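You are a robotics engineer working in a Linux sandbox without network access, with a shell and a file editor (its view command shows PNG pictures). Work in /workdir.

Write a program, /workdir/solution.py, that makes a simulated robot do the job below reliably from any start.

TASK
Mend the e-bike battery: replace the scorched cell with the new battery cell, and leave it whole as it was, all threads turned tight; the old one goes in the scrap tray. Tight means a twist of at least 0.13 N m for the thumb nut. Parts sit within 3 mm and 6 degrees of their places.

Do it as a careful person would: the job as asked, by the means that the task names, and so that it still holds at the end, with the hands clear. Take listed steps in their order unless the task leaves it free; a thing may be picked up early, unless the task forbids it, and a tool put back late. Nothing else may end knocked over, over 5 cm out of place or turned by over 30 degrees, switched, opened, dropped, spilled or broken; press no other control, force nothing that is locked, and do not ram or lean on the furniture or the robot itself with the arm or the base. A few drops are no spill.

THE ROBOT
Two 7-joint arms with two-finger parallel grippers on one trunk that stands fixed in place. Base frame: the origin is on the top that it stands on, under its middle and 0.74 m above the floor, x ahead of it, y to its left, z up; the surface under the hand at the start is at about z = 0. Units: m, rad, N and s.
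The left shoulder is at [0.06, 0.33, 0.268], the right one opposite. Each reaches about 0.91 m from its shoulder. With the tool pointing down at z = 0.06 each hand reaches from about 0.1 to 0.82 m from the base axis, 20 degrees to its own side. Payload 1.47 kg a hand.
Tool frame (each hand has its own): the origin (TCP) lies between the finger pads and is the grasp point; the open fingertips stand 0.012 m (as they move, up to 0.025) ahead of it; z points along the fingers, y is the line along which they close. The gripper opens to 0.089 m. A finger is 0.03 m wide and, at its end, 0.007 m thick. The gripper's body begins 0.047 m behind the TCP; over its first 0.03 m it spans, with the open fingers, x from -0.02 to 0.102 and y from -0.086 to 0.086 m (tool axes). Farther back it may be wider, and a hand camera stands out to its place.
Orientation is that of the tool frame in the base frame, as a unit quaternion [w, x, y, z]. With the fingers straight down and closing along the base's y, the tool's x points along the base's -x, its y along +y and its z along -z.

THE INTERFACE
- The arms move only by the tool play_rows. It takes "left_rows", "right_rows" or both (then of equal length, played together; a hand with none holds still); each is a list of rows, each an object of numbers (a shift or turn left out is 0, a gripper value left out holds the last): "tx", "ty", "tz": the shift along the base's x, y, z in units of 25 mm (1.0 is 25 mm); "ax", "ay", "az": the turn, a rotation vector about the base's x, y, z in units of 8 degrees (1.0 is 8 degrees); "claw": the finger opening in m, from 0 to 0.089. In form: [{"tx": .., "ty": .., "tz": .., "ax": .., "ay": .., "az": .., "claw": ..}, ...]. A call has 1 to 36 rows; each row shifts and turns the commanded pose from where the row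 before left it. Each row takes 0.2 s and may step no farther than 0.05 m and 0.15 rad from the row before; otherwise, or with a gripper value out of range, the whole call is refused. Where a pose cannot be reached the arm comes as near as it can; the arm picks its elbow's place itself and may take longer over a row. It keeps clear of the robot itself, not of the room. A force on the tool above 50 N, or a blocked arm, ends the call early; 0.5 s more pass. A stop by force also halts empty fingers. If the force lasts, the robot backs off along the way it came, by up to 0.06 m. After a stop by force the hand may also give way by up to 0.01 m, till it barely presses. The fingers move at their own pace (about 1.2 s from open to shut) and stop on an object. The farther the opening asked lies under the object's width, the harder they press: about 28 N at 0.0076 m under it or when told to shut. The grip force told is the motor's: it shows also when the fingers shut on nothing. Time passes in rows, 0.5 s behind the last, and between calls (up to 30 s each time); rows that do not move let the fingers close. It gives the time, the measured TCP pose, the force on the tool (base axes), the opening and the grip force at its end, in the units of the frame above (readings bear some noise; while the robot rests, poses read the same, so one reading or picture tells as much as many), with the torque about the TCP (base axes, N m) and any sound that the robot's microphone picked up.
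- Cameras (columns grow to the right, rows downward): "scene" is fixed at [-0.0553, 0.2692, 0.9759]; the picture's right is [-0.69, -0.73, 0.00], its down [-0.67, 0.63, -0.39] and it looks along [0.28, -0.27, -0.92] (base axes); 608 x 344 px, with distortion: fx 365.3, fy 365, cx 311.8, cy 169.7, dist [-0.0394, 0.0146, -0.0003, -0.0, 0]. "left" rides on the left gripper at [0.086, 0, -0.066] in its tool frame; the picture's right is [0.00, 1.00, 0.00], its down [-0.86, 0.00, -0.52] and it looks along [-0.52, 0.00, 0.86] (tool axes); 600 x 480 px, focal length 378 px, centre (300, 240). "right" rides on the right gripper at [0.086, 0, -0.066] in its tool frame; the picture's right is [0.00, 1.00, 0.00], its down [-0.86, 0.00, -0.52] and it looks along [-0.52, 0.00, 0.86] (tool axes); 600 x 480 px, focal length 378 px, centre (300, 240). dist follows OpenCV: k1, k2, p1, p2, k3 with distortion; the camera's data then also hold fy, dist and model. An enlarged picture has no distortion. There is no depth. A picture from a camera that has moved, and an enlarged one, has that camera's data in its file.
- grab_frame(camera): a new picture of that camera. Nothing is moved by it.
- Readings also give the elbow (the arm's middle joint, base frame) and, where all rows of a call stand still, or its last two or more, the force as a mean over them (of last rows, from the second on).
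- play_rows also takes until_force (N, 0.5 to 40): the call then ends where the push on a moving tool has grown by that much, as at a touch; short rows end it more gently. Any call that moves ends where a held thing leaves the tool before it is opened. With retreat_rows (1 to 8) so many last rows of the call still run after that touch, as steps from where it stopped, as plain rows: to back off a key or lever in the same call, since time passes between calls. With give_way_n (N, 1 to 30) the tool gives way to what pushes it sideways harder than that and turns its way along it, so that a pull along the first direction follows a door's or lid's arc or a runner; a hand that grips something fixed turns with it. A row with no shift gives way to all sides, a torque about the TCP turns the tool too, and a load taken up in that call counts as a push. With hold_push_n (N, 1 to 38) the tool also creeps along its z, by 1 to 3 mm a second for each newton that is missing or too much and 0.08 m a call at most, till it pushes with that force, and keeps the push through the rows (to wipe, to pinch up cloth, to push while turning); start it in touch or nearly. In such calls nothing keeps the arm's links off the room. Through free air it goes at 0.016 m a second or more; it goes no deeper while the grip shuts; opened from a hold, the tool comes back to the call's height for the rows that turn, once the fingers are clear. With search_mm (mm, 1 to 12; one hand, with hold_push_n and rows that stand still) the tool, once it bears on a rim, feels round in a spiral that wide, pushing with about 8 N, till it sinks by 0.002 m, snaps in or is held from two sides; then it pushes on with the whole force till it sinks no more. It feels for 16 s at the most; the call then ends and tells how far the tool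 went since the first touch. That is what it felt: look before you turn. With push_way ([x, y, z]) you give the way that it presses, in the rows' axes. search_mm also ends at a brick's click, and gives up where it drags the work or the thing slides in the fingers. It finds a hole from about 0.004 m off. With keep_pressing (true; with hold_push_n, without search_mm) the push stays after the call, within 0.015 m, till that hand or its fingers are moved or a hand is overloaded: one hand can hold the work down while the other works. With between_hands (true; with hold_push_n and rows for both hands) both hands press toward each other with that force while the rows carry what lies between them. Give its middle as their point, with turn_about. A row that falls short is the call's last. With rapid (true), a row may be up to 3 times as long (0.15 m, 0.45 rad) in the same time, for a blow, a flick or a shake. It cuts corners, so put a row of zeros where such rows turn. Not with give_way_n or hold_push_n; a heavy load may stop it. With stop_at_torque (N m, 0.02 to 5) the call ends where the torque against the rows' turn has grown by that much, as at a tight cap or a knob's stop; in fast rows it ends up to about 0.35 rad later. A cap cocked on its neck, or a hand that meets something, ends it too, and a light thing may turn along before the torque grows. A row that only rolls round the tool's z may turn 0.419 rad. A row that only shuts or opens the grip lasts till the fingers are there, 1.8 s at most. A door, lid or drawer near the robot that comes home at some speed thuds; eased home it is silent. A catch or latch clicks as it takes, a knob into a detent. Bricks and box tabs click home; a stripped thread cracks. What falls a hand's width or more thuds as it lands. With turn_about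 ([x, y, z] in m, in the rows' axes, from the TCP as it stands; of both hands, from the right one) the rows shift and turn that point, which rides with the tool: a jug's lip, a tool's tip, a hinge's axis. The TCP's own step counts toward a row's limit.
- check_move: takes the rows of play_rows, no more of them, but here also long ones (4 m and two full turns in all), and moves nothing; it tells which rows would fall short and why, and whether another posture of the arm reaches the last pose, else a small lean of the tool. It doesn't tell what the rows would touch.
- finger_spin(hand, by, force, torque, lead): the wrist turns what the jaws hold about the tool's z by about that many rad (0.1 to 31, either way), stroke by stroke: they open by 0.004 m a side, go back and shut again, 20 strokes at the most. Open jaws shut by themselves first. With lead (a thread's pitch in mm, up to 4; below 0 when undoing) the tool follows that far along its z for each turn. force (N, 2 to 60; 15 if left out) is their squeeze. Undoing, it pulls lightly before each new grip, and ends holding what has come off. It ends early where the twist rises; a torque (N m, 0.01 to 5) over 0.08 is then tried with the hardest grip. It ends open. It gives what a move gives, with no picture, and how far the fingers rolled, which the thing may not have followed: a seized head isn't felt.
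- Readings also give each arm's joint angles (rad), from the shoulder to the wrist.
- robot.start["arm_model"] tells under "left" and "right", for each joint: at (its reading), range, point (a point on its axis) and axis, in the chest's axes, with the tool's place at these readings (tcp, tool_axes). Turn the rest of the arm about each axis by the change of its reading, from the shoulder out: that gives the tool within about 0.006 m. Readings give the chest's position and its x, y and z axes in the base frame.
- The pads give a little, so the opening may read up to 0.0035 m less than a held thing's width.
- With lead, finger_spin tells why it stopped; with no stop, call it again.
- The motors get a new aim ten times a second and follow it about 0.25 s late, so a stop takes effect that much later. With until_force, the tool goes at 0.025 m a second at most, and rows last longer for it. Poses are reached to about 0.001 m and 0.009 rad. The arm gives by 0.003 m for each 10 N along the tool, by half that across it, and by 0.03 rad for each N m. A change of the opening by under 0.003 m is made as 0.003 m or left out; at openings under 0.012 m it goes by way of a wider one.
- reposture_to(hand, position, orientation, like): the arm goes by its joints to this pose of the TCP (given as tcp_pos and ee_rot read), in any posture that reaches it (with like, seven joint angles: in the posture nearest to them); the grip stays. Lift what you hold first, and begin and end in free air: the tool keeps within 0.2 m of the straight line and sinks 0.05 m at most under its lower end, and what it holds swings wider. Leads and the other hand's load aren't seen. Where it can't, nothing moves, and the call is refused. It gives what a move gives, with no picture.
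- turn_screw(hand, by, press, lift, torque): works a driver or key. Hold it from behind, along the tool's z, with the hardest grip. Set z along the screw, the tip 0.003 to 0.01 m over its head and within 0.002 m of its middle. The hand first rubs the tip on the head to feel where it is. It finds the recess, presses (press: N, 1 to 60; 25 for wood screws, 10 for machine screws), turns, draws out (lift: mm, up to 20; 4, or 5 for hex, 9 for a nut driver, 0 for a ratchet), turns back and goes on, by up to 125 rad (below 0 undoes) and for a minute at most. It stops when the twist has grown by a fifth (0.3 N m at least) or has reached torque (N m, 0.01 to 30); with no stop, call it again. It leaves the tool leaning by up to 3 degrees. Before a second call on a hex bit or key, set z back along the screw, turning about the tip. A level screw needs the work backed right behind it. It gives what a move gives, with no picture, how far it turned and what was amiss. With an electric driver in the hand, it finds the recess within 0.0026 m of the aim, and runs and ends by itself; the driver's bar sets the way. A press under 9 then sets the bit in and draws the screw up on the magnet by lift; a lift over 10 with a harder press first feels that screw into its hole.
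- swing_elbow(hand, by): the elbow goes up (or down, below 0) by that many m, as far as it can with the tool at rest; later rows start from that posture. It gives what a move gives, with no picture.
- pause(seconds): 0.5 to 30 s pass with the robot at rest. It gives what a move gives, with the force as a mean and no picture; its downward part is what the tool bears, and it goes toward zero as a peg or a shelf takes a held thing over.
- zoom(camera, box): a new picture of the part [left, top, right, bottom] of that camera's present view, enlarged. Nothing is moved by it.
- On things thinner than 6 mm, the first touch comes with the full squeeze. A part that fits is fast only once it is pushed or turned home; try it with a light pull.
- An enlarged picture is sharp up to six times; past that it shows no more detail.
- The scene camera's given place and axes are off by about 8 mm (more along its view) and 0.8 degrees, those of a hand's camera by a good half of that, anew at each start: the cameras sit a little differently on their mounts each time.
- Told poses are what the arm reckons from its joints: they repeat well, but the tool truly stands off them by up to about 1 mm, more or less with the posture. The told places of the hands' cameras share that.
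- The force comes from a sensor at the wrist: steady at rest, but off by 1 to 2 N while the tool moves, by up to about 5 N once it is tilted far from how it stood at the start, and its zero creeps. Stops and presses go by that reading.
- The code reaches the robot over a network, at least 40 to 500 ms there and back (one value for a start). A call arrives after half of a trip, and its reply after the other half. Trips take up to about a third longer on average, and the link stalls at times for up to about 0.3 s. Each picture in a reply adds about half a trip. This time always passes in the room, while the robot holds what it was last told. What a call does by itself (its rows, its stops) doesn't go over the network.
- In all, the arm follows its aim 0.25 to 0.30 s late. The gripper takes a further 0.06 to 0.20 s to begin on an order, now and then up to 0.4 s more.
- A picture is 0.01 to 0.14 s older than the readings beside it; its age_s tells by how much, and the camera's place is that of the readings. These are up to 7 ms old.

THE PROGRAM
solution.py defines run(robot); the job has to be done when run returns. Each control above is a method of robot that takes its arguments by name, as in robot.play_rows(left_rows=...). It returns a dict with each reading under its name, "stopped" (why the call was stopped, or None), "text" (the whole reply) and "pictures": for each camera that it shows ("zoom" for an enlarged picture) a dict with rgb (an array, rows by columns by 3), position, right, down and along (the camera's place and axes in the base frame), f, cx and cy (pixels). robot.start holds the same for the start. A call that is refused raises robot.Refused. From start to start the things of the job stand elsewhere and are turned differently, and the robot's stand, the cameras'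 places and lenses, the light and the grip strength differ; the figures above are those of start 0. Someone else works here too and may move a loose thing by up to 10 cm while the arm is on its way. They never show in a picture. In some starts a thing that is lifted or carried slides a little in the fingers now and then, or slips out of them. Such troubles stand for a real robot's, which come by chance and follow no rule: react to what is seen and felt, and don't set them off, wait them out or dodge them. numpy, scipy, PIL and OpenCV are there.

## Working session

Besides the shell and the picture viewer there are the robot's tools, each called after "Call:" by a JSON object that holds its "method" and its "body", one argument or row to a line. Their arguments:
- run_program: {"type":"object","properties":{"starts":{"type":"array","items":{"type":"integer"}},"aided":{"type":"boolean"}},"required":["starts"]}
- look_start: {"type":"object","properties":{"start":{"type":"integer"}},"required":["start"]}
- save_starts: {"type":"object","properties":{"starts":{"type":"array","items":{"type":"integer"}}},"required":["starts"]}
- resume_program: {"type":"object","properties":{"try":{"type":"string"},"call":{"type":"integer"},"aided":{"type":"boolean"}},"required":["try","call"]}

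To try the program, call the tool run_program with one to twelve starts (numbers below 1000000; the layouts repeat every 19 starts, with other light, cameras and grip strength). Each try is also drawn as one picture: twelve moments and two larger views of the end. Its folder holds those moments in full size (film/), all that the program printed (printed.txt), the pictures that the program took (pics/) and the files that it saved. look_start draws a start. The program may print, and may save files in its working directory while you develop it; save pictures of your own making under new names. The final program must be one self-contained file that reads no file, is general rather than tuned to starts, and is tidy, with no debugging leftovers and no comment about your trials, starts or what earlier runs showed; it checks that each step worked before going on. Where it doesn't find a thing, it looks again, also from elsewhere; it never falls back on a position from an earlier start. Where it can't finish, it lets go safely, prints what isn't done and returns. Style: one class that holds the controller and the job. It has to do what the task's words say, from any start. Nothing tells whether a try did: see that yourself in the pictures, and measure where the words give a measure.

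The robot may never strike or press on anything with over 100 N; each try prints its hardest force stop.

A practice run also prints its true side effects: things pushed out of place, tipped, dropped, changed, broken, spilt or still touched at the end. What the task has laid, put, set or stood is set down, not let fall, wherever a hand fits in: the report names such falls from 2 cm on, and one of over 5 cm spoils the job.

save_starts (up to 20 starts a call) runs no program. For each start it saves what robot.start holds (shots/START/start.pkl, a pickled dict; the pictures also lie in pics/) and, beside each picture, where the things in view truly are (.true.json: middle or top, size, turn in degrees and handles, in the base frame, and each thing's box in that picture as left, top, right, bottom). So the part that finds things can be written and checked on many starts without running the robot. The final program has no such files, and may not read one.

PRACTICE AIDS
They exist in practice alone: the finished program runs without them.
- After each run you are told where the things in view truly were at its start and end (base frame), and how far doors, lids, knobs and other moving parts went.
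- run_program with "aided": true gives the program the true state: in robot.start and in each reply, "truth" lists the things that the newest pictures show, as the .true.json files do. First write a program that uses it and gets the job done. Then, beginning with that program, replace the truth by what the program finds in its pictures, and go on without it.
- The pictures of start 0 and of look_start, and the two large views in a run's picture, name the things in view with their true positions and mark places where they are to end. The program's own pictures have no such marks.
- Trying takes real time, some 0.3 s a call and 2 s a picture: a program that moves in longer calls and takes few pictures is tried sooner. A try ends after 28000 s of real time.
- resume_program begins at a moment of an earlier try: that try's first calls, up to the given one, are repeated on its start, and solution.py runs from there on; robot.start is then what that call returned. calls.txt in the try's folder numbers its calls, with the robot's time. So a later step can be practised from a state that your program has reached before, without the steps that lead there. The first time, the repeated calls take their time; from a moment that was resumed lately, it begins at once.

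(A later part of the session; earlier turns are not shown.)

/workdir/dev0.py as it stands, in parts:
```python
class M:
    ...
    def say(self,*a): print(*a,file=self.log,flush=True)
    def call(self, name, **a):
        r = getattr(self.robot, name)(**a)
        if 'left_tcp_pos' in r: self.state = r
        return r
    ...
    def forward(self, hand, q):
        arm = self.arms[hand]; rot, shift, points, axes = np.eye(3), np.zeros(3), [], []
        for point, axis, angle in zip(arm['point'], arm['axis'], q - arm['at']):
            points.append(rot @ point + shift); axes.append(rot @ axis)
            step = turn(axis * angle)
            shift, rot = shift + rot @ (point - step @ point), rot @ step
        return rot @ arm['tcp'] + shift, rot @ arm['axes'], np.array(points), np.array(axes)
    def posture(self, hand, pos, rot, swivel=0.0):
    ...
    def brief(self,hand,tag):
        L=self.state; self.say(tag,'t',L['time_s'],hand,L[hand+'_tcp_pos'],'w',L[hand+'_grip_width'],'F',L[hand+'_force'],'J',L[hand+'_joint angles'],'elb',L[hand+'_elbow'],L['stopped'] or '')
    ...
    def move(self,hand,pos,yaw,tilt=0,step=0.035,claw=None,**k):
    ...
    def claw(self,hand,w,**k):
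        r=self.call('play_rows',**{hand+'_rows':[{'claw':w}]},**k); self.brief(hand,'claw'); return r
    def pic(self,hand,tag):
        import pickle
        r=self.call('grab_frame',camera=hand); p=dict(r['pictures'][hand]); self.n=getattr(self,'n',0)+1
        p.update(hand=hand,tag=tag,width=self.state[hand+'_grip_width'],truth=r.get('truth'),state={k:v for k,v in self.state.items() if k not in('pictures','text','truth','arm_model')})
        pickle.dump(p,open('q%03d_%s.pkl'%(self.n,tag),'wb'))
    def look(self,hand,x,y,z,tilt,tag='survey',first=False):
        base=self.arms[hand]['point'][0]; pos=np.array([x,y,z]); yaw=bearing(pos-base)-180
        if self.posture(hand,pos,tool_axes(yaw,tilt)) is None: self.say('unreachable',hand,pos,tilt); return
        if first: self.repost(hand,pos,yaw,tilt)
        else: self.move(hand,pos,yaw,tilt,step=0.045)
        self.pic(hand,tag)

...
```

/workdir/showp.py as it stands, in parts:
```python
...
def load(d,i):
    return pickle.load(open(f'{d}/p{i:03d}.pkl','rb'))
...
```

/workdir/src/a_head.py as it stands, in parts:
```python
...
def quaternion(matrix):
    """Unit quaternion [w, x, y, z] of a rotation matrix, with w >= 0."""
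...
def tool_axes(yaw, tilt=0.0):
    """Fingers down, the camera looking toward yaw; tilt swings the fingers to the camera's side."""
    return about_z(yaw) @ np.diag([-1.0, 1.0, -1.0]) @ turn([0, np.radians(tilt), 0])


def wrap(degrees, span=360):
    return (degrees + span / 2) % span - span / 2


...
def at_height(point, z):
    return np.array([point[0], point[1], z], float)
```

```bash
cd /workdir; cut -c1-420 runs/016_start7/log.txt | grep -v SCAN; for s in 0 6 7 9 11 13 4 5; do echo == $s; grep -h "^c \|SCAN\|NUT\|^park" runs/016_start$s/log.txt | grep -v "  \.   \.   \.   \.   \.   \.   \.   \.   \.   \.   \.   \. $" | cut -c1-230 | sed 's/ w 0.*J / /'; done
```

```text
c [0.175 0.13  0.   ] cell [0.066 0.16  0.035]
repost like [ 0.09 -0.52  0.    2.15  0.    1.52 -0.  ] t 3.6 right [0.38, -0.3002, 0.3598] w 0.0889 F [-0.2, 0.3, 0.0] J [0.073, -0.52, 0.014, 2.145, 0.007, 1.52, -0.005] elb [-0.0401, -0.3371, 0.5478] 
repost like [-0.   -0.53  0.    2.15 -0.    1.52 -0.  ] t 7.7 left [0.3798, 0.3299, 0.3595] w 0.0889 F [-0.2, 0.0, -0.1] J [0.019, -0.529, -0.014, 2.154, -0.005, 1.517, 0.01] elb [-0.0431, 0.3331, 0.547] 
    left hand would fall short: row 3, 4, 5 (row 3: the arm would meet the robot's body; short by 0.039 m and 0.244 rad; another posture of the arm reaches the last pose)
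    left hand would fall short: row 4, 5 (row 4: the arm would meet the robot's body; short by 0.111 m and 0.0 rad; another posture of the arm reaches the last pose)
    left hand would fall short: row 1 (row 1: the arm would meet the robot's body; short by 0.011 m and 0.035 rad; another posture of the arm reaches the last pose)
    left hand would fall short: row 2 (row 2: the arm would meet the robot's body; short by 0.02 m and 0.052 rad; another posture of the arm reaches the last pose)
park [ 2.8  0.  -2.8  1.1  0.   1.5  0. ] [0.575 0.33  0.613]
parked t 18.6 left [0.5529, 0.3613, 0.41] w 0.0889 F [-19.1, -0.7, -5.5] J [1.485, -0.188, -1.508, 1.559, 0.026, 1.48, -0.019] elb [0.108, 0.3858, 0.556] stopped (left hand): the force on the tool passed its limit at 50 N (the readings are from after the stop); the commanded pose is now the measured one
SHORT ['time_s: 21.2', "right joints allow a turn about the tool's z of: [3.84, -3.142]", 'stops so far: 2, the hardest at 226 N', 'stopped in row 8 (left hand): the force on the tool passed its limit at 226 N (the readings are from after the stop); the commanded pose is now the measured one']
move [0.3 0.  0.3] -126 0 t 21.2 right [0.3115, -0.0405, 0.3075] w 0.0889 F [-0.4, -0.1, -0.6] J [0.401, -0.347, 0.387, 2.131, 0.126, 1.344, -0.087] elb [0.0032, -0.3328, 0.5601] stopped in row 8 (left hand): the force on the tool passed its limit at 226 N (the readings are from after the stop); the commanded pose is now the measured one
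    right hand would fall short: row 2, 3 (row 2: the arm would meet the other arm; short by 0.147 m and 0.0 rad; another posture of the arm reaches the last pose)
    right hand would fall short: row 1, 2, 3 (row 1: the arm is stretched; short by 0.044 m and 0.105 rad; no clear posture reaches the last pose from here; it does with the tool turned by [0.087, 0.157, -0.192] rad about the base axes)
park [ 1.75  0.   -2.18  1.1   0.    1.5   0.  ] [0.527 0.547 0.613]
parked t 36.6 left [0.5699, 0.4028, 0.4] w 0.0889 F [-0.6, 0.4, 0.5] J [1.178, -0.278, -1.218, 1.717, -0.11, 1.237, 0.04] elb [0.082, 0.407, 0.5549] stopped (left hand): the force on the tool passed its limit at 65 N (the readings are from after the stop); the commanded pose is now the measured one
move [0.175 0.18  0.17 ] -90 0 t 39.3 right [0.1746, 0.1798, 0.1698] w 0.0889 F [-0.1, 0.2, 0.2] J [0.712, 0.293, 0.693, 1.922, -0.216, 1.002, -0.066] elb [0.131, -0.2239, 0.5371] 
NUT 0.114  -300:oth -280:oth -260:OK -240:OK -220:OK -200:OK -180:OK -160:oth -140:oth -120:oth -100:oth -80:OK -60:oth -40:oth -20:oth 0:oth 20:oth 40:oth 60:oth
NUT 0.16  -300:oth -280:oth -260:OK -240:oth -220:oth -200:oth -180:OK -160:oth -140:oth -120:oth -100:oth -80:OK -60:oth -40:oth -20:oth 0:oth 20:oth 40:oth 60:oth
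== 0
c [0.225 0.08  0.   ] cell [0.003 0.233 0.035]
SCAN           -180-150-120 -90 -60 -30   0  30  60  90 120 150
SCAN left  -45   .   .   .   .   .  ??  bod bod alt alt bod bod
SCAN left  -30   .   .   .   .   .   .  bod bod OK  OK  bod  . 
SCAN left   45  bod  .   .   .  bod bod  .   .   .   .   .  ?? 
SCAN left   65   .  bod  .  bod bod  .   .   .   .   .   .   . 
park [-2.61  0.    2.26  1.1   0.    1.5   0.  ] [0.544 0.506 0.613]
parked t 17.2 left [0.5434, 0.506, 0.6136] [-2.365, 0.012, 2.03, 1.107, -0.016, 1.494, 0.014] elb [0.1072, 0.3499, 0.5609] 
SCAN right  -45  oth oth  .   .   .  oth oth bod alt bod bod oth
SCAN right  -30  oth oth oth oth oth oth oth bod alt OK  bod oth
SCAN right  -15  oth oth oth oth oth oth oth bod OK  OK  oth oth
SCAN right    0  oth oth oth oth oth oth oth oth oth oth oth oth
SCAN right   25  bod bod oth oth bod oth oth oth oth oth oth oth
SCAN right   45  bod bod alt bod bod oth oth oth  .   .   .  bod
SCAN right   65  bod bod alt bod bod oth oth oth  .   .   .   . 
park [ 1.75  0.   -2.09  1.1   0.    1.5   0.  ] [0.544 0.506 0.613]
parked t 37.0 left [0.5439, 0.506, 0.6129] [-2.36, 0.01, 2.026, 1.108, -0.016, 1.492, 0.012] elb [0.1069, 0.3502, 0.5611] 
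NUT 0.114  -300:OK -280:OK -260:OK -240:OK -220:OK -200:OK -180:OK -160:OK -140:OK -120:OK -100:OK -80:OK -60:OK -40:OK -20:OK 0:OK 20:OK 40:OK 60:OK
NUT 0.16  -300:OK -280:OK -260:OK -240:OK -220:OK -200:OK -180:OK -160:OK -140:OK -120:OK -100:OK -80:OK -60:OK -40:OK -20:OK 0:OK 20:OK 40:OK 60:OK
== 6
c [0.225 0.18  0.   ] cell [0.073 0.436 0.035]
SCAN           -180-150-120 -90 -60 -30   0  30  60  90 120 150
SCAN left  -45  bod bod OK  OK  bod bod  .   .   .   .   .   . 
SCAN left  -30   .  bod OK  OK  bod  .   .   .   .   .   .   . 
SCAN left   45   .   .   .   .   .   .  bod bod  .   .   .  bod
SCAN left   65   .   .   .   .   .   .  bod bod OK   .  OK  bod
park [ 0.12  0.   -0.73  1.1   0.    1.5   0.  ] [0.482 0.625 0.613]
parked t 14.7 left [0.4813, 0.6254, 0.6131] [0.01, -0.002, -0.621, 1.101, 0.0, 1.499, 0.002] elb [0.1028, 0.36, 0.5608] 
SCAN right  -45   .   .   .   .   .   .   .  oth oth oth oth oth
SCAN right  -30   .   .   .   .   .   .   .  oth oth oth oth ?? 
SCAN right  -15   .   .   .   .   .   .   .   .  oth oth oth  . 
SCAN right   25   .  oth oth oth oth oth  .   .   .   .   .   . 
SCAN right   45   .  oth oth oth oth oth  .   .   .   .   .   . 
SCAN right   65   .  oth oth oth oth oth  .   .   .   .   .   . 
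park [ 1.75  0.   -2.36  1.1   0.    1.5   0.  ] [0.482 0.625 0.613]
parked t 26.0 left [0.4815, 0.6251, 0.6137] [0.009, 0.002, -0.621, 1.096, 0.002, 1.503, 0.0] elb [0.103, 0.3599, 0.561] 
NUT 0.114  -300:OK -280:OK -260:OK -240:OK -220:OK -200:OK -180:OK -160:OK -140:OK -120:OK -100:OK -80:OK -60:OK -40:OK -20:oth 0:oth 20:oth 40:OK 60:OK
NUT 0.16  -300:oth -280:OK -260:OK -240:OK -220:OK -200:OK -180:OK -160:OK -140:OK -120:OK -100:OK -80:OK -60:OK -40:OK -20:oth 0:oth 20:oth 40:oth 60:oth
== 7
c [0.175 0.13  0.   ] cell [0.066 0.16  0.035]
SCAN           -180-150-120 -90 -60 -30   0  30  60  90 120 150
SCAN left  -45  OK   .   .   .   .   .  OK  alt bod OK  OK  OK 
SCAN left  -30  OK   .   .   .   .   .  OK  OK  alt OK  OK  OK 
SCAN left  -15   .   .   .   .   .   .   .  OK  OK  OK  OK  OK 
SCAN left   25   .  OK  OK   .  OK  OK   .   .   .   .   .   . 
SCAN left   45  OK  alt bod  .   .  OK  OK   .   .   .   .   . 
SCAN left   65  OK  alt bod OK  OK  OK  OK   .   .   .   .   . 
park [ 2.8  0.  -2.8  1.1  0.   1.5  0. ] [0.575 0.33  0.613]
parked t 18.6 left [0.5529, 0.3613, 0.41] [1.485, -0.188, -1.508, 1.559, 0.026, 1.48, -0.019] elb [0.108, 0.3858, 0.556] stopped (left hand): the force on the tool passed its limit at 50 N (the rea
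SCAN right  -45  OK  alt ??  ??  oth oth OK  bod bod alt OK  OK 
SCAN right  -30  OK  alt oth oth oth oth OK  alt alt OK  OK  OK 
SCAN right  -15  OK  OK  OK  oth alt OK  OK  OK  OK  OK  OK  OK 
SCAN right    0  OK  OK  OK  oth alt OK  OK  OK  OK  OK  OK  OK 
SCAN right   25  OK  alt OK  OK  OK  OK  OK  alt oth oth oth alt
SCAN right   45  alt bod bod OK  OK  OK  OK  alt ??  oth oth alt
SCAN right   65  alt alt bod OK  OK  OK  OK  oth  .   .   .  bod
park [ 1.75  0.   -2.18  1.1   0.    1.5   0.  ] [0.527 0.547 0.613]
parked t 36.6 left [0.5699, 0.4028, 0.4] [1.178, -0.278, -1.218, 1.717, -0.11, 1.237, 0.04] elb [0.082, 0.407, 0.5549] stopped (left hand): the force on the tool passed its limit at 65 N (the readings
NUT 0.114  -300:oth -280:oth -260:OK -240:OK -220:OK -200:OK -180:OK -160:oth -140:oth -120:oth -100:oth -80:OK -60:oth -40:oth -20:oth 0:oth 20:oth 40:oth 60:oth
NUT 0.16  -300:oth -280:oth -260:OK -240:oth -220:oth -200:oth -180:OK -160:oth -140:oth -120:oth -100:oth -80:OK -60:oth -40:oth -20:oth 0:oth 20:oth 40:oth 60:oth
== 9
c [0.275 0.13  0.   ] cell [0.149 0.305 0.035]
SCAN           -180-150-120 -90 -60 -30   0  30  60  90 120 150
SCAN left  -45  bod bod bod  .   .   .   .   .   .  bod bod bod
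SCAN left  -30  bod  .   .   .   .   .   .   .   .   .   .  bod
SCAN left   45   .   .   .  bod  .   .   .   .  bod  .   .   . 
SCAN left   65   .   .   .   .  bod  .   .  bod  .   .   .   . 
park [ 1.84  0.   -2.28  1.1   0.    1.5   0.  ] [0.527 0.548 0.613]
parked t 20.7 left [0.526, 0.5482, 0.613] [1.583, -0.007, -2.014, 1.094, -0.007, 1.504, 0.005] elb [0.1078, 0.354, 0.5609] 
SCAN right  -45  ??   .   .   .   .   .  oth oth oth oth bod bod
SCAN right  -30  ??   .   .   .   .  oth oth oth oth oth bod bod
SCAN right  -15  ??  ??  ??  oth oth oth oth oth oth oth oth oth
SCAN right    0  oth oth oth oth oth oth oth oth oth oth oth oth
SCAN right   25  oth oth oth oth oth oth ??  ??   .   .   .  oth
SCAN right   45  oth oth oth oth bod bod ??   .   .   .   .   . 
SCAN right   65  bod oth oth bod bod OK  ??   .   .   .   .   . 
park [ 1.75  0.   -2.18  1.1   0.    1.5   0.  ] [0.527 0.548 0.613]
parked t 53.3 left [0.5263, 0.5477, 0.6127] [1.583, -0.005, -2.012, 1.096, -0.007, 1.504, 0.005] elb [0.1078, 0.354, 0.5609] 
NUT 0.114  -300:OK -280:OK -260:OK -240:OK -220:OK -200:OK -180:OK -160:OK -140:OK -120:OK -100:OK -80:OK -60:OK -40:OK -20:OK 0:OK 20:OK 40:OK 60:OK
NUT 0.16  -300:OK -280:OK -260:OK -240:OK -220:OK -200:OK -180:OK -160:OK -140:OK -120:OK -100:OK -80:OK -60:OK -40:OK -20:OK 0:OK 20:OK 40:OK 60:OK
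== 11
c [0.175 0.13  0.   ] cell [0.032 0.243 0.035]
SCAN           -180-150-120 -90 -60 -30   0  30  60  90 120 150
SCAN left  -45   .   .   .   .   .   .  bod bod bod OK  bod bod
SCAN left  -30   .   .   .   .   .   .   .   .  bod OK   .   . 
SCAN left   45  bod  .   .   .  bod bod  .   .   .   .   .   . 
SCAN left   65   .  bod  .   .  bod  .   .   .   .   .   .   . 
park [-2.8   0.    2.36  1.1   0.    1.5   0.  ] [0.527 0.548 0.613]
parked t 20.0 left [0.5259, 0.5474, 0.6135] [-2.487, 0.009, 2.059, 1.105, -0.009, 1.497, 0.005] elb [0.106, 0.3529, 0.5611] 
SCAN right  -45  oth oth  .   .   .  oth oth bod bod OK  bod oth
SCAN right  -30  oth oth oth oth oth oth oth oth bod OK  bod oth
SCAN right  -15  oth oth oth oth oth oth oth oth bod oth oth oth
SCAN right    0  oth oth oth oth oth oth oth oth oth oth oth oth
SCAN right   25  oth oth oth oth oth oth oth oth oth oth oth oth
SCAN right   45  oth bod bod OK  bod oth oth oth  .   .   .  oth
SCAN right   65  bod bod bod bod bod bod oth  .   .   .   .   . 
park [ 1.75  0.   -2.18  1.1   0.    1.5   0.  ] [0.527 0.548 0.613]
parked t 57.2 left [0.5267, 0.5473, 0.6128] [-2.484, 0.005, 2.054, 1.105, -0.005, 1.496, 0.003] elb [0.1069, 0.3529, 0.5609] 
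NUT 0.114  -300:oth -280:oth -260:OK -240:OK -220:OK -200:OK -180:OK -160:oth -140:oth -120:oth -100:oth -80:OK -60:oth -40:oth -20:oth 0:oth 20:oth 40:oth 60:oth
NUT 0.16  -300:oth -280:oth -260:OK -240:OK -220:OK -200:OK -180:OK -160:OK -140:oth -120:oth -100:oth -80:oth -60:oth -40:oth -20:oth 0:oth 20:oth 40:oth 60:oth
== 13
c [0.225 0.18  0.   ] cell [0.054 0.436 0.   ]
SCAN           -180-150-120 -90 -60 -30   0  30  60  90 120 150
SCAN left  -45  bod bod bod OK  OK  bod bod  .   .   .   .   . 
SCAN left  -30   .   .  bod OK  OK   .   .   .   .   .   .   . 
SCAN left   45  bod  .   .   .   .   .   .  bod  .   .   .  bod
SCAN left   65   .   .   .   .   .   .   .  bod OK   .  OK  bod
park [-0.06  0.   -0.55  1.1   0.    1.5   0.  ] [0.482 0.625 0.613]
parked t 14.1 left [0.4823, 0.6251, 0.613] [-0.148, 0.005, -0.466, 1.094, 0.003, 1.504, -0.005] elb [0.104, 0.3599, 0.5609] 
SCAN right  -45   .   .   .   .   .   .   .  oth oth oth oth oth
SCAN right  -30   .   .   .   .   .   .   .  oth oth oth oth oth
SCAN right  -15   .   .   .   .   .   .   .   .  oth oth oth  . 
SCAN right   25   .  oth oth oth oth oth  .   .   .   .   .   . 
SCAN right   45   .  oth oth oth oth oth  .   .   .   .   .   . 
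SCAN right   65   .  oth oth oth oth oth  .   .   .   .   .   . 
park [ 1.75  0.   -2.36  1.1   0.    1.5   0.  ] [0.482 0.625 0.613]
parked t 25.4 left [0.4822, 0.6246, 0.6132] [-0.148, 0.002, -0.464, 1.096, 0.002, 1.503, -0.003] elb [0.104, 0.3599, 0.5609] 
NUT 0.114  -300:OK -280:OK -260:OK -240:OK -220:OK -200:OK -180:OK -160:OK -140:OK -120:OK -100:OK -80:OK -60:OK -40:OK -20:oth 0:oth 20:oth 40:OK 60:OK
NUT 0.16  -300:oth -280:OK -260:OK -240:OK -220:OK -200:OK -180:OK -160:OK -140:OK -120:OK -100:OK -80:OK -60:OK -40:OK -20:oth 0:oth 20:oth 40:oth 60:oth
== 4
c [0.225 0.18  0.   ] cell [0.4   0.373 0.035]
SCAN           -180-150-120 -90 -60 -30   0  30  60  90 120 150
SCAN left  -45  OK  OK  OK  OK  OK  OK  alt OK  OK  OK  OK  OK 
SCAN left  -30  OK  OK  OK  OK  OK  OK  alt OK  OK  OK  OK  OK 
SCAN left  -15  OK  OK  OK  OK  OK  OK  OK  OK  OK  OK  OK  OK 
SCAN left    0  OK  OK  OK  OK  OK  OK   .  OK  OK  OK  OK  OK 
SCAN left   25  OK  OK  OK  OK  OK  OK  OK  OK  OK  OK  OK  OK 
SCAN left   45  alt OK  OK  OK  OK  OK  OK  OK  OK  OK  OK  OK 
SCAN left   65   .   .  OK  OK  OK  OK  OK  OK  OK  OK  OK  OK 
park [ 1.44  0.   -2.06  1.1   0.    1.5   0.  ] [0.482 0.625 0.613]
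parked t 18.8 left [0.4819, 0.6251, 0.613] [1.237, -0.012, -1.833, 1.094, -0.016, 1.504, 0.009] elb [0.1021, 0.3629, 0.5611] 
SCAN right  -45   .   .   .   .   .   .  alt OK  OK  OK  OK   . 
SCAN right  -30   .   .   .   .   .   .   .  OK  OK  OK  alt  . 
SCAN right  -15   .   .   .   .   .   .   .   .  alt  .   .   . 
SCAN right   25   .  alt OK  OK   .   .   .   .   .   .   .   . 
SCAN right   45  alt OK  OK  OK  OK   .   .   .   .   .   .   . 
SCAN right   65  alt OK  OK  OK  OK   .   .   .   .   .   .   . 
park [ 1.75  0.   -2.36  1.1   0.    1.5   0.  ] [0.482 0.625 0.613]
parked t 27.2 left [0.4819, 0.6251, 0.6131] [1.239, -0.016, -1.829, 1.093, -0.023, 1.506, 0.012] elb [0.1021, 0.364, 0.5609] 
NUT 0.114  -300:OK -280:OK -260:OK -240:OK -220:OK -200:OK -180:OK -160:OK -140:OK -120:OK -100:OK -80:OK -60:OK -40:OK -20:oth 0:oth 20:oth 40:oth 60:OK
NUT 0.16  -300:oth -280:OK -260:OK -240:OK -220:OK -200:OK -180:OK -160:OK -140:OK -120:OK -100:OK -80:OK -60:OK -40:OK -20:oth 0:oth 20:oth 40:oth 60:oth
== 5
c [0.275 0.18  0.   ] cell [0.366 0.053 0.035]
SCAN           -180-150-120 -90 -60 -30   0  30  60  90 120 150
SCAN left  -45  OK  OK  OK  OK  OK  OK  OK  OK  OK  alt OK  OK 
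SCAN left  -30  OK  OK  OK  OK  OK  OK  OK  OK  OK  OK  OK  OK 
SCAN left  -15  OK  OK  OK  OK  OK  OK  OK  OK  OK  OK  OK  OK 
SCAN left    0  OK  OK  OK  OK  OK  OK  OK  OK  OK  OK  OK  OK 
SCAN left   25  OK  OK  OK  OK  OK  OK  OK  OK  OK  OK  OK  OK 
SCAN left   45  OK  OK  OK  alt OK  OK  OK  OK  OK  OK  OK  OK 
SCAN left   65  OK  OK  OK  alt alt alt OK  OK  OK  OK  OK  OK 
park [ 2.31  0.   -2.83  1.1   0.    1.5   0.  ] [0.506 0.587 0.613]
parked t 22.1 left [0.5062, 0.5867, 0.6135] [1.932, -0.005, -2.45, 1.093, -0.005, 1.506, 0.002] elb [0.1058, 0.357, 0.5611] 
SCAN right  -45  OK  alt alt alt OK  OK  OK  OK  OK  OK  OK  OK 
SCAN right  -30  OK  OK  alt OK  OK  OK  OK  OK  OK  OK  OK  OK 
SCAN right  -15  OK  OK  OK  OK  OK  OK  OK  OK  OK  OK  OK  OK 
SCAN right    0  OK  OK  OK  OK  OK  OK  OK  OK  OK  OK  OK  OK 
SCAN right   25  OK  OK  OK  OK  OK  OK  OK  OK  OK  OK  OK  OK 
SCAN right   45  OK  OK  OK  OK  OK  OK  OK  alt alt alt OK  OK 
SCAN right   65  OK  OK  OK  OK  OK  OK  alt  .   .  alt OK  OK 
park [ 1.75  0.   -2.36  1.1   0.    1.5   0.  ] [0.482 0.625 0.613]
parked t 35.8 left [0.4815, 0.6258, 0.6129] [1.861, -0.005, -2.468, 1.094, -0.005, 1.504, 0.002] elb [0.1031, 0.3608, 0.5611] 
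NUT 0.114  -300:OK -280:OK -260:OK -240:OK -220:OK -200:OK -180:OK -160:OK -140:OK -120:OK -100:OK -80:OK -60:OK -40:OK -20:OK 0:OK 20:OK 40:OK 60:OK
NUT 0.16  -300:OK -280:OK -260:OK -240:OK -220:OK -200:OK -180:OK -160:OK -140:OK -120:OK -100:OK -80:OK -60:OK -40:OK -20:OK 0:OK 20:OK 40:OK 60:OK
```

View /workdir/runs/016_start7/film.png

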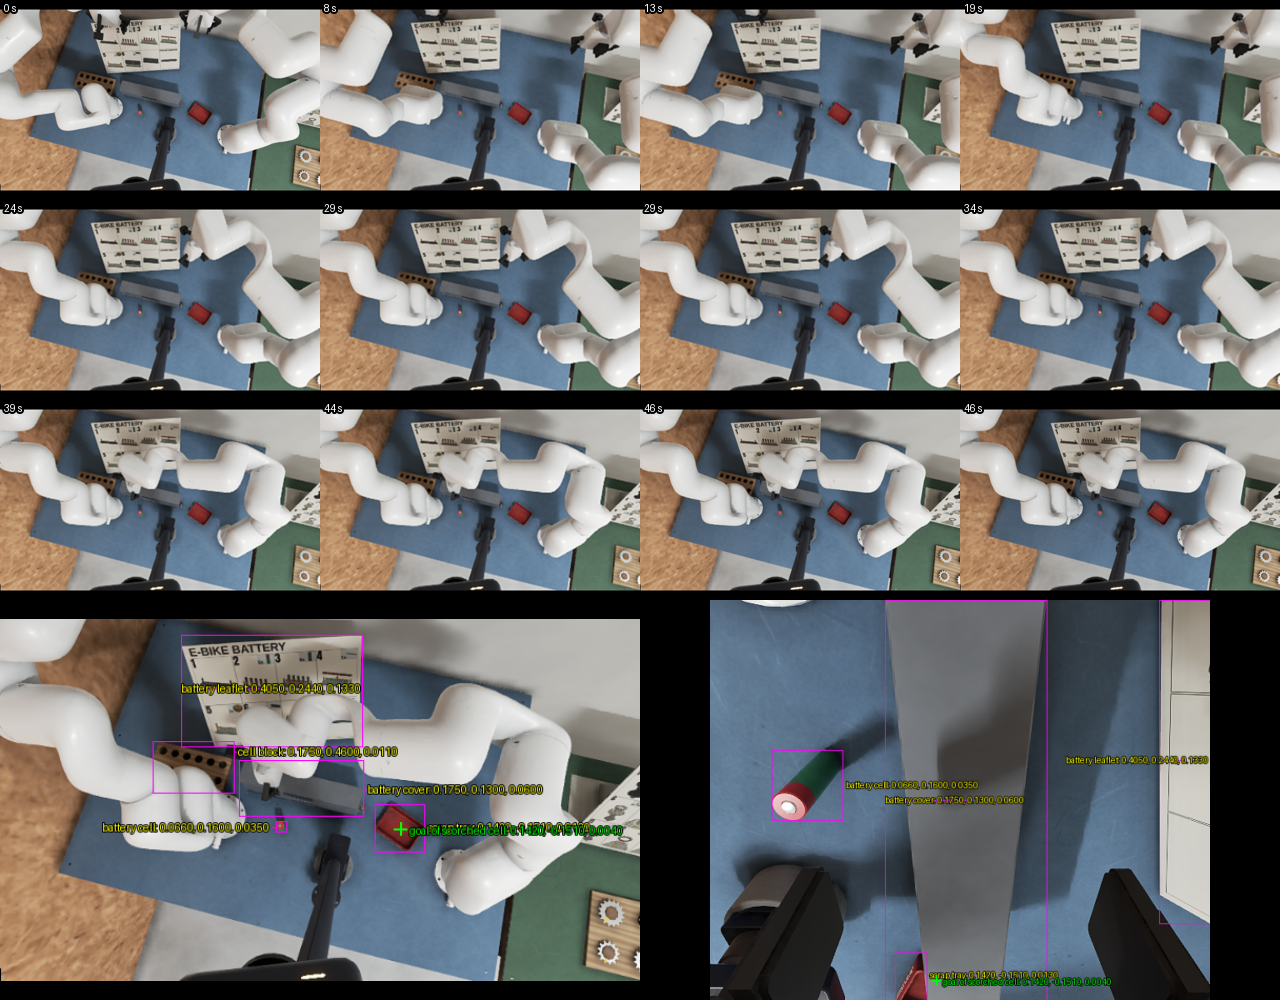

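```bash
cd /workdir; cat > dev1.py <<'EOF'
def park2(m,bulge,az):
    for j1 in (-np.radians(az),np.clip(-np.radians(wrap(bulge+90)),-2.8,2.8)):
        j3=np.radians(wrap(-az-np.degrees(j1)))
        q=np.array([j1,0,np.clip(j3,-2.85,2.85),1.0 if j3==0 else 0.9,0,2.15 if j3==0 else 2.25,0]); p,R,pts,_=m.forward('left',q)
        m.say('park',np.round(q,2),np.round(p,3))
        m.call('reposture_to',hand='left',position=p.tolist(),orientation=quaternion(R).tolist(),like=q.tolist()); m.aim['left']=(p,R); m.brief('left','parked')
def scan(m,hand,cell,tilts,yaws,z=0.07):
    m.say('SCAN           '+''.join('%4d'%y for y in yaws))
    for tilt in tilts:
        line=''
        for yaw in yaws:
            p=at_height(cell,z); R=tool_axes(yaw,tilt)
            qs=[m.posture(hand,p,R,s) for s in (0,0.5,-0.5)]
            if all(q is None for q in qs): line+='  . '; continue
            rows=m.rows(hand,p+[0,0,0.0]-0.07*R[:,2]+[0,0,0.2],R,1,1.0); a=m.aim[hand]; m.aim[hand]=(p-0.07*R[:,2]+[0,0,0.2],R); rows+=m.rows(hand,p-0.07*R[:,2],R,1); m.aim[hand]=(p-0.07*R[:,2],R); rows+=m.rows(hand,p,R,1); m.aim[hand]=a
            try: t=m.call('check_move',**{hand+'_rows':rows})['text']
            except m.robot.Refused as e: t=str(e); m.say(t)
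            line+=' OK ' if 'every row' in t else ' alt' if 'another posture of the arm reaches' in t else ' oth' if 'other arm' in t else ' bod' if 'body' in t else ' ?? '
            print(hand,tilt,yaw,len(rows),t,file=open('scan.txt','a'))
        m.say('SCAN',hand,'%4d'%tilt,line)
def run(robot):
    m=M(robot)
    T={t['name']:t for t in robot.start['truth']}
    c=np.array(T['battery cover']['centre'])*[1,1,0]
    cell=np.array(T['battery cell']['centre'])
    m.look('right',0.38,-0.30,0.36,0,first=True)
    m.look('left',0.38,0.33,0.36,0,first=True)
    if c[0]>0.2:
        m.move('right',[0.36,-0.15,0.36],-270,-40)
        for w in (0.089,0.04):
            m.claw('left',w)
            for y in (-180,-90,-270):
                m.move('left',[0.36,0.16,0.36],y); m.pic('right','hand'); m.pic('left','hand')
        m.move('left',[0.38,0.33,0.36],-180)
        m.look('right',0.38,-0.30,0.36,0)
        m.claw('right',0.04)
        scan(m,'left',cell,(-55,-45,-35,-25,-15),range(134,215,10))
    park2(m,170,40)
    m.claw('right',0.04)
    m.look('right',0.3,0.0,0.3,0)
    if c[0]>0.2:
        scan(m,'right',cell,(35,50,65,80),range(-120,-10,15))
        scan(m,'right',cell,(-35,-25,-15),range(105,200,15))
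    H='right'
    m.move(H,c+[0,0.0,0.17],-200)
    for z in (0.114,0.15):
      line=''
      for y in range(-300,61,20):
        t=m.call('check_move',right_rows=m.rows(H,c+[0,0.137,z],tool_axes(y),1,1))['text']
        line+=' %d:%s'%(y,'OK' if 'every row' in t else 'oth' if 'other arm' in t else 'x')
      m.say('NUT',z,line)
    m.call('grab_frame',camera='scene')
EOF
cat src/a_head.py dev0.py dev1.py > solution.py
```

```text
(no output)
```

Call:
{"method": "run_program", "body": {
  "starts": [9,11],
  "aided": true
}}

```text
start 9: the program ran to its end; ended at 124 s after 154 calls; force stops 0; side effects: none; picture: runs/017_start9/film.png
truly, at the start (base frame, m): battery cell middle [0.149, 0.305, 0.035], turned 153.0 degrees; battery cover middle [0.275, 0.13, 0.06], turned -90.0 degrees; pack scrap top [0.143, -0.111, 0.004], turned -57.0 degrees; cell block middle [0.275, 0.46, 0.011], turned -90.0 degrees; battery leaflet middle [0.485, 0.001, 0.133], turned -70.0 degrees
truly, at the end (base frame, m): battery cell middle [0.149, 0.305, 0.035], turned 153.0 degrees; battery cover middle [0.275, 0.13, 0.06], turned -90.0 degrees; pack scrap top [0.143, -0.111, 0.004], turned -57.0 degrees; battery leaflet middle [0.485, 0.001, 0.133], turned -70.0 degrees; scrap tray middle [0.143, -0.111, 0.013], turned -57.0 degrees; cell block middle [0.275, 0.46, 0.011], turned -90.0 degrees

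start 11: the program ran to its end; ended at 38 s after 49 calls; force stops 0; side effects: none; picture: runs/017_start11/film.png
truly, at the start (base frame, m): battery cell middle [0.032, 0.243, 0.035], turned 152.0 degrees; battery cover middle [0.175, 0.13, 0.06], turned -90.0 degrees; pack scrap top [0.105, -0.154, 0.004], turned -126.0 degrees; battery leaflet middle [0.441, 0.09, 0.133], turned -84.0 degrees; cell block middle [0.175, 0.46, 0.011], turned -90.0 degrees
truly, at the end (base frame, m): battery cell middle [0.032, 0.243, 0.035], turned 152.0 degrees; battery cover middle [0.175, 0.13, 0.06], turned -90.0 degrees; pack scrap top [0.105, -0.154, 0.004], turned -126.0 degrees; battery leaflet middle [0.441, 0.09, 0.133], turned -84.0 degrees; scrap tray middle [0.105, -0.154, 0.013], turned -126.0 degrees; cell block middle [0.175, 0.46, 0.011], turned -90.0 degrees
```

```bash
cd /workdir; for s in 9 11; do echo == $s; grep -h "SCAN\|NUT\|^park\|SHORT" runs/017_start$s/log.txt | cut -c1-230 | sed 's/ w 0.*J / /'; done; cat > showq.py <<'EOF'
import sys,pickle,cv2,numpy as np,glob,os
def loadq(d,pat='*'):
    return [pickle.load(open(f,'rb')) for f in sorted(glob.glob(f'{d}/q*_{pat}.pkl'))]
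def mont(ims,cols,sc,out='/workdir/tmp/a.png',labels=None):
    o=[]
    for i,im in enumerate(ims):
        g=cv2.resize(np.ascontiguousarray(im),None,fx=sc,fy=sc,interpolation=cv2.INTER_AREA if sc<1 else cv2.INTER_CUBIC)
        if g.ndim==2: g=cv2.cvtColor(g,cv2.COLOR_GRAY2BGR)
        cv2.putText(g,str(labels[i] if labels else i),(4,16),0,0.55,(0,255,255),2); o.append(g)
    while len(o)%cols: o.append(o[0]*0)
    cv2.imwrite(out,np.vstack([np.hstack(o[r:r+cols]) for r in range(0,len(o),cols)]))
if __name__=='__main__':
    P=loadq(sys.argv[1],sys.argv[2]); idx=[int(a) for a in sys.argv[5:]] or range(len(P))
    mont([P[i]['rgb'][...,::-1] for i in idx],int(sys.argv[3]),float(sys.argv[4]),labels=list(idx))
EOF
python3 showq.py runs/017_start9 hand 3 0.85 0 2 4 6 8 10
```

```text
== 9
SCAN            134 144 154 164 174 184 194 204 214
SCAN left  -55  bod bod bod bod bod bod bod bod bod
SCAN left  -45  bod bod bod bod bod bod bod bod bod
SCAN left  -35  bod bod bod bod bod bod bod bod bod
SCAN left  -25   .   .   .   .   .   .   .   .   . 
SCAN left  -15   .   .   .   .   .   .   .   .   . 
park [-0.7   0.    0.    1.    0.    2.15  0.  ] [0.346 0.57  0.564]
parked t 73.1 left [0.345, 0.5702, 0.5634] [-0.602, 0.0, -0.101, 1.002, 0.002, 2.15, 0.0] elb [0.1001, 0.364, 0.5609] 
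park [ 1.75  0.   -2.44  0.9   0.    2.25  0.  ] [0.325 0.553 0.587]
parked t 76.9 left [0.3258, 0.553, 0.5867] [-0.597, 0.002, -0.101, 0.899, 0.002, 2.25, 0.002] elb [0.1011, 0.3641, 0.5609] 
SCAN           -120-105 -90 -75 -60 -45 -30 -15
SCAN right   35  oth oth oth oth oth oth oth oth
SCAN right   50  oth oth oth oth oth oth oth bod
SCAN right   65  oth oth oth oth oth oth bod bod
SCAN right   80  oth oth oth oth oth oth bod bod
SCAN            105 120 135 150 165 180 195
SCAN right  -35  oth oth oth oth oth ??  ?? 
SCAN right  -25  oth oth oth oth oth ??  ?? 
SCAN right  -15  oth oth oth oth oth oth oth
NUT 0.114  -300:OK -280:OK -260:OK -240:OK -220:OK -200:OK -180:OK -160:OK -140:OK -120:OK -100:OK -80:OK -60:OK -40:OK -20:OK 0:OK 20:OK 40:OK 60:OK
NUT 0.15  -300:OK -280:OK -260:OK -240:OK -220:OK -200:OK -180:OK -160:OK -140:OK -120:OK -100:OK -80:OK -60:OK -40:OK -20:OK 0:OK 20:OK 40:OK 60:OK
== 11
park [-0.7   0.    0.    1.    0.    2.15  0.  ] [0.345 0.57  0.564]
parked t 11.0 left [0.345, 0.5697, 0.5637] [-0.593, -0.002, -0.108, 1.002, 0.003, 2.15, -0.005] elb [0.0999, 0.364, 0.5611] 
park [ 1.75  0.   -2.44  0.9   0.    2.25  0.  ] [0.325 0.553 0.587]
parked t 14.8 left [0.3255, 0.5523, 0.5874] [-0.59, 0.002, -0.11, 0.897, 0.003, 2.251, -0.003] elb [0.101, 0.3638, 0.561] 
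NUT 0.114  -300:oth -280:oth -260:oth -240:oth -220:oth -200:oth -180:oth -160:oth -140:oth -120:oth -100:oth -80:oth -60:oth -40:oth -20:oth 0:oth 20:oth 40:oth 60:oth
NUT 0.15  -300:oth -280:oth -260:oth -240:oth -220:oth -200:oth -180:oth -160:oth -140:oth -120:oth -100:oth -80:oth -60:oth -40:oth -20:oth 0:oth 20:oth 40:oth 60:oth
```

View /workdir/tmp/a.png

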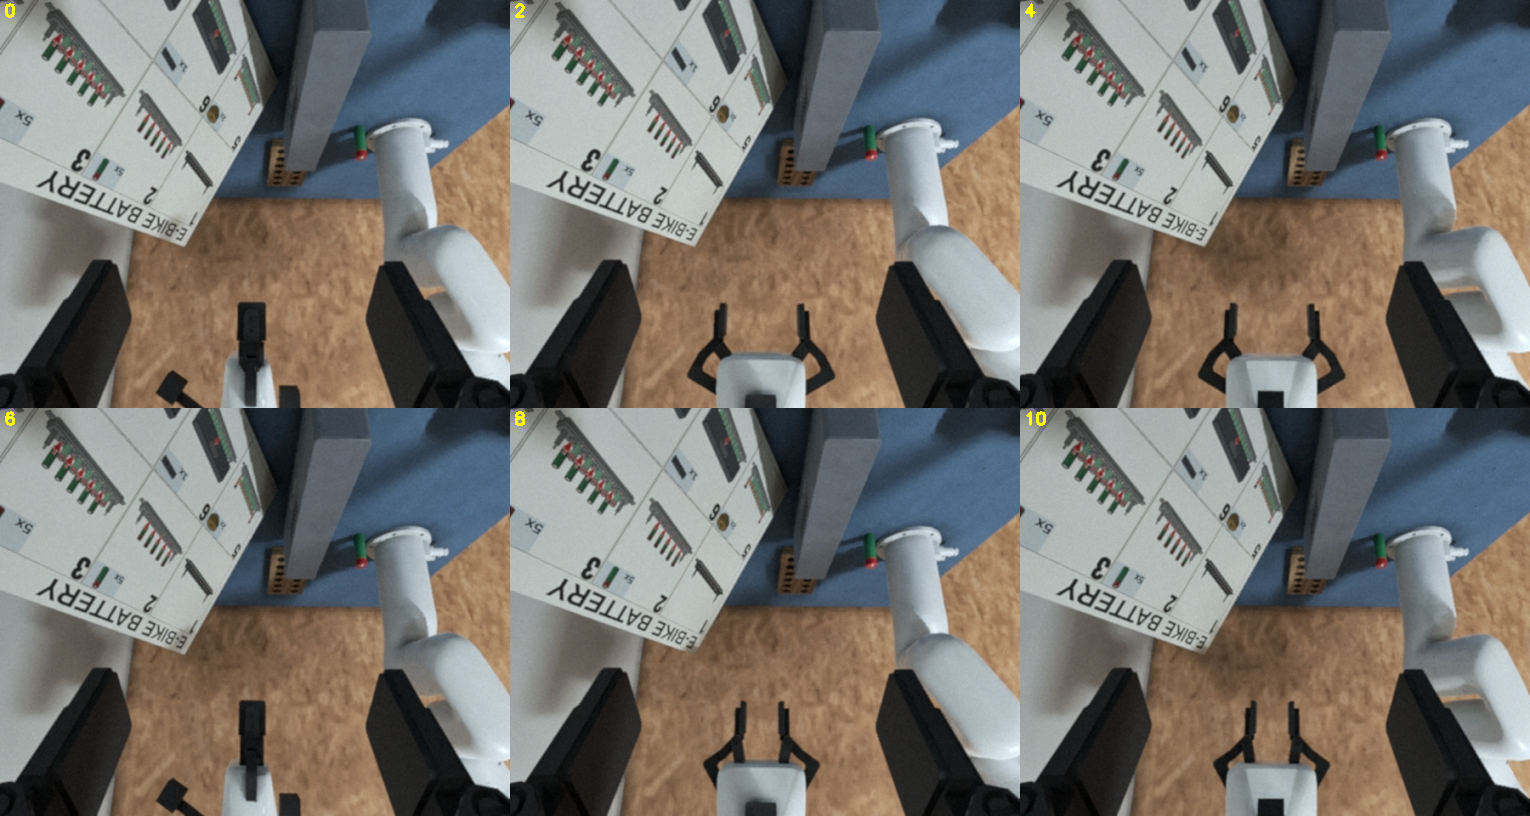

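```bash
cd /workdir; cat > dev1.py <<'EOF'
def goq(m,q):
    q=np.array(q,float); p,R,pts,_=m.forward('left',q)
    m.say('park',np.round(q,2),np.round(p,3))
    try: r=m.call('reposture_to',hand='left',position=p.tolist(),orientation=quaternion(R).tolist(),like=q.tolist()); m.aim['left']=(p,R); m.brief('left','parked'); m.say('parktext',[l for l in r['text'].split('\n') if not l.startswith(('left_','right_','chest','head'))])
    except m.robot.Refused as e: m.say('park refused',e)
def scan(m,hand,cell,tilts,yaws,z=0.058):
    m.say('SCAN           '+''.join('%4d'%y for y in yaws))
    for tilt in tilts:
        line=''
        for yaw in yaws:
            R=tool_axes(yaw,tilt); p=at_height(cell,z)-0.016*R[:,2]
            qs=[m.posture(hand,p,R,s) for s in (0,0.5,-0.5)]
            if all(q is None for q in qs): line+='  . '; continue
            rows=m.rows(hand,p+[0,0,0.0]-0.07*R[:,2]+[0,0,0.15],R,1,1.0); a=m.aim[hand]; m.aim[hand]=(p-0.07*R[:,2]+[0,0,0.15],R); rows+=m.rows(hand,p-0.07*R[:,2],R,1); m.aim[hand]=(p-0.07*R[:,2],R); rows+=m.rows(hand,p,R,1); m.aim[hand]=a
            try: t=m.call('check_move',**{hand+'_rows':rows})['text']
            except m.robot.Refused as e: t=str(e); m.say(t)
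            line+=' OK ' if 'every row' in t else ' alt' if 'another posture of the arm reaches' in t else ' oth' if 'other arm' in t else ' bod' if 'body' in t else ' ?? '
            print(hand,tilt,yaw,len(rows),t,file=open('scan.txt','a'))
        m.say('SCAN',hand,'%4d'%tilt,line)
def run(robot):
    m=M(robot)
    T={t['name']:t for t in robot.start['truth']}
    c=np.array(T['battery cover']['centre'])*[1,1,0]
    cell=np.array(T['battery cell']['centre'])
    m.look('right',0.38,-0.30,0.36,0,first=True)
    m.look('left',0.38,0.33,0.36,0,first=True)
    m.claw('left',0.04); m.claw('right',0.04)
    if c[0]>0.2:
        scan(m,'left',cell,(-55,-42,-30),range(140,240,15))
        scan(m,'left',cell,(45,60,75),range(-90,80,15))
    goq(m,[-0.6,0,0,1.4,0,1.75,0])
    goq(m,[1.75,0,-2.35,0.9,0,2.25,0])
    if m.state['left_joint angles'][0]<1: goq(m,[-0.6,0,0,1.7,0,1.45,0]); goq(m,[1.75,-0.1,-2.35,0.9,0,2.25,0])
    m.look('right',0.3,0.0,0.3,0)
    if c[0]>0.2:
        scan(m,'right',cell,(20,35,50,65),range(-120,-10,15))
        scan(m,'right',cell,(-35,-20),range(105,200,15))
    H='right'
    m.move(H,c+[0,0.0,0.17],-200)
    for z in (0.114,0.15):
      line=''
      for y in range(-300,61,20):
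        t=m.call('check_move',right_rows=m.rows(H,c+[0,0.137,z],tool_axes(y),1,1))['text']
        line+=' %d:%s'%(y,'OK' if 'every row' in t else 'oth' if 'other arm' in t else 'x')
      m.say('NUT',z,line)
    m.call('grab_frame',camera='scene')
EOF
cat src/a_head.py dev0.py dev1.py > solution.py
```

```text
(no output)
```

Call:
{"method": "run_program", "body": {
  "starts": [9,11],
  "aided": true
}}

```text
start 9: the program ran to its end; ended at 86 s after 135 calls; force stops 0; side effects: none; picture: runs/018_start9/film.png
truly, at the start (base frame, m): battery cell middle [0.149, 0.305, 0.035], turned 153.0 degrees; battery cover middle [0.275, 0.13, 0.06], turned -90.0 degrees; pack scrap top [0.143, -0.111, 0.004], turned -57.0 degrees; cell block middle [0.275, 0.46, 0.011], turned -90.0 degrees; battery leaflet middle [0.485, 0.001, 0.133], turned -70.0 degrees
truly, at the end (base frame, m): battery cell middle [0.149, 0.305, 0.035], turned 153.0 degrees; battery cover middle [0.275, 0.13, 0.06], turned -90.0 degrees; pack scrap top [0.143, -0.111, 0.004], turned -57.0 degrees; battery leaflet middle [0.485, 0.001, 0.133], turned -70.0 degrees; scrap tray middle [0.143, -0.111, 0.013], turned -57.0 degrees; cell block middle [0.275, 0.46, 0.011], turned -90.0 degrees

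start 11: the program ran to its end; ended at 46 s after 52 calls; force stops 0; side effects: none; picture: runs/018_start11/film.png
truly, at the start (base frame, m): battery cell middle [0.032, 0.243, 0.035], turned 152.0 degrees; battery cover middle [0.175, 0.13, 0.06], turned -90.0 degrees; pack scrap top [0.105, -0.154, 0.004], turned -126.0 degrees; battery leaflet middle [0.441, 0.09, 0.133], turned -84.0 degrees; cell block middle [0.175, 0.46, 0.011], turned -90.0 degrees
truly, at the end (base frame, m): battery cell middle [0.032, 0.243, 0.035], turned 152.0 degrees; battery cover middle [0.175, 0.13, 0.06], turned -90.0 degrees; pack scrap top [0.105, -0.154, 0.004], turned -126.0 degrees; battery leaflet middle [0.441, 0.09, 0.133], turned -84.0 degrees; scrap tray middle [0.105, -0.154, 0.013], turned -126.0 degrees; cell block middle [0.175, 0.46, 0.011], turned -90.0 degrees
```

```bash
cd /workdir; for s in 9 11; do echo == $s; grep -h "SCAN\|NUT\|^park\|SHORT" runs/018_start$s/log.txt | cut -c1-250 | sed 's/ w 0.*J / /'; done; grep "^left" runs/018_start9/scan.txt | awk 'NR%5==0' | cut -c1-260
```

```text
== 9
SCAN            140 155 170 185 200 215 230
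SCAN left  -55  bod bod bod bod bod bod bod
SCAN left  -42  bod bod bod bod bod bod bod
SCAN left  -30  bod bod bod bod bod bod  . 
SCAN            -90 -75 -60 -45 -30 -15   0  15  30  45  60  75
SCAN left   45  bod bod  .   .   .   .   .   .   .  bod bod bod
SCAN left   60   .   .   .   .   .   .   .   .   .   .   .   . 
SCAN left   75  bod bod bod bod bod OK  bod bod bod bod bod bod
park [-0.6   0.    0.    1.4   0.    1.75  0.  ] [0.432 0.585 0.448]
parked t 33.0 left [0.4322, 0.5838, 0.4475] [-0.555, 0.0, -0.045, 1.401, 0.003, 1.751, 0.0] elb [0.1029, 0.3599, 0.5609] 
parktext ['time_s: 33.0']
park [ 1.75  0.   -2.35  0.9   0.    2.25  0.  ] [0.346 0.526 0.587]
parked t 37.5 left [0.3462, 0.5251, 0.5872] [-0.545, 0.002, -0.058, 0.895, 0.003, 2.253, 0.002] elb [0.1039, 0.3599, 0.5609] 
parktext ['time_s: 37.5']
park [-0.6   0.    0.    1.7   0.    1.45  0.  ] [0.453 0.599 0.346]
parked t 39.6 left [0.4529, 0.5986, 0.3459] [-0.527, 0.003, -0.073, 1.696, 0.003, 1.456, -0.002] elb [0.1039, 0.3599, 0.5609] 
parktext ['time_s: 39.6']
park [ 1.75 -0.1  -2.35  0.9   0.    2.25  0.  ] [0.351 0.556 0.561]
parked t 43.3 left [0.3512, 0.5558, 0.561] [1.604, -0.108, -2.176, 0.911, -0.021, 2.244, 0.019] elb [0.1049, 0.3901, 0.5561] 
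parktext ['time_s: 43.3']
SCAN           -120-105 -90 -75 -60 -45 -30 -15
SCAN right   20  oth oth oth oth oth oth oth oth
SCAN right   35  oth oth bod bod bod bod bod oth
SCAN right   50  oth bod bod bod bod bod bod bod
SCAN right   65  bod bod bod bod bod bod bod bod
SCAN            105 120 135 150 165 180 195
SCAN right  -35  bod bod bod bod bod ??  ?? 
SCAN right  -20  oth bod bod bod bod bod ?? 
NUT 0.114  -300:OK -280:OK -260:OK -240:OK -220:OK -200:OK -180:OK -160:OK -140:OK -120:OK -100:OK -80:OK -60:OK -40:OK -20:OK 0:OK 20:OK 40:OK 60:OK
NUT 0.15  -300:OK -280:OK -260:OK -240:OK -220:OK -200:OK -180:OK -160:OK -140:OK -120:OK -100:OK -80:OK -60:OK -40:OK -20:OK 0:OK 20:OK 40:OK 60:OK
== 11
park [-0.6   0.    0.    1.4   0.    1.75  0.  ] [0.432 0.585 0.448]
parked t 14.4 left [0.4315, 0.5848, 0.4483] [-0.518, -0.003, -0.084, 1.403, 0.002, 1.747, -0.002] elb [0.1021, 0.3591, 0.561] 
parktext ['time_s: 14.4']
park [ 1.75  0.   -2.35  0.9   0.    2.25  0.  ] [0.346 0.526 0.587]
parked t 18.7 left [0.3459, 0.5255, 0.587] [-0.508, -0.007, -0.091, 0.911, 0.0, 2.243, -0.002] elb [0.101, 0.359, 0.5611] 
parktext ['time_s: 18.7']
park [-0.6   0.    0.    1.7   0.    1.45  0.  ] [0.453 0.599 0.346]
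parked t 21.5 left [0.4529, 0.5993, 0.3468] [-0.494, -0.003, -0.106, 1.703, 0.0, 1.445, -0.003] elb [0.1031, 0.359, 0.5612] 
parktext ['time_s: 21.5']
park [ 1.75 -0.1  -2.35  0.9   0.    2.25  0.  ] [0.351 0.556 0.561]
parked t 25.1 left [0.3512, 0.5564, 0.561] [1.59, -0.12, -2.145, 0.901, -0.033, 2.25, 0.028] elb [0.105, 0.393, 0.5553] 
parktext ['time_s: 25.1']
NUT 0.114  -300:oth -280:OK -260:OK -240:OK -220:OK -200:OK -180:OK -160:OK -140:x -120:x -100:x -80:OK -60:oth -40:oth -20:oth 0:oth 20:oth 40:oth 60:oth
NUT 0.15  -300:oth -280:OK -260:OK -240:OK -220:oth -200:OK -180:oth -160:OK -140:OK -120:oth -100:OK -80:OK -60:oth -40:oth -20:oth 0:oth 20:oth 40:oth 60:oth
left -55 200 4 left hand would fall short: row 4 (row 4: the arm would meet the robot's body; short by 0.025 m and 0.0 rad; no clear posture reaches the last pose from here)
left -42 170 3 left hand would fall short: row 3 (row 3: the arm would meet the robot's body; short by 0.013 m and 0.0 rad; no clear posture reaches the last pose from here)
left -30 140 3 left hand would fall short: row 3 (row 3: the arm would meet the robot's body; short by 0.028 m and 0.0 rad; no clear posture reaches the last pose from here)
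left -30 215 3 left hand would fall short: row 3 (row 3: the arm would meet the robot's body; short by 0.042 m and 0.0 rad; no clear posture reaches the last pose from here)
left 45 75 4 left hand would fall short: row 3, 4 (row 3: the arm would meet the robot's body; short by 0.053 m and 0.0 rad; no clear posture reaches the last pose from here)
left 75 -30 5 left hand would fall short: row 5 (row 5: the arm would meet the robot's body; short by 0.004 m and 0.0 rad; no clear posture reaches the last pose from here; it does with the tool turned by [0.052, 0.192, 0.175] rad about the base axes)
left 75 45 5 left hand would fall short: row 5 (row 5: the arm would meet the robot's body; short by 0.032 m and 0.0 rad; no clear posture reaches the last pose from here)
```

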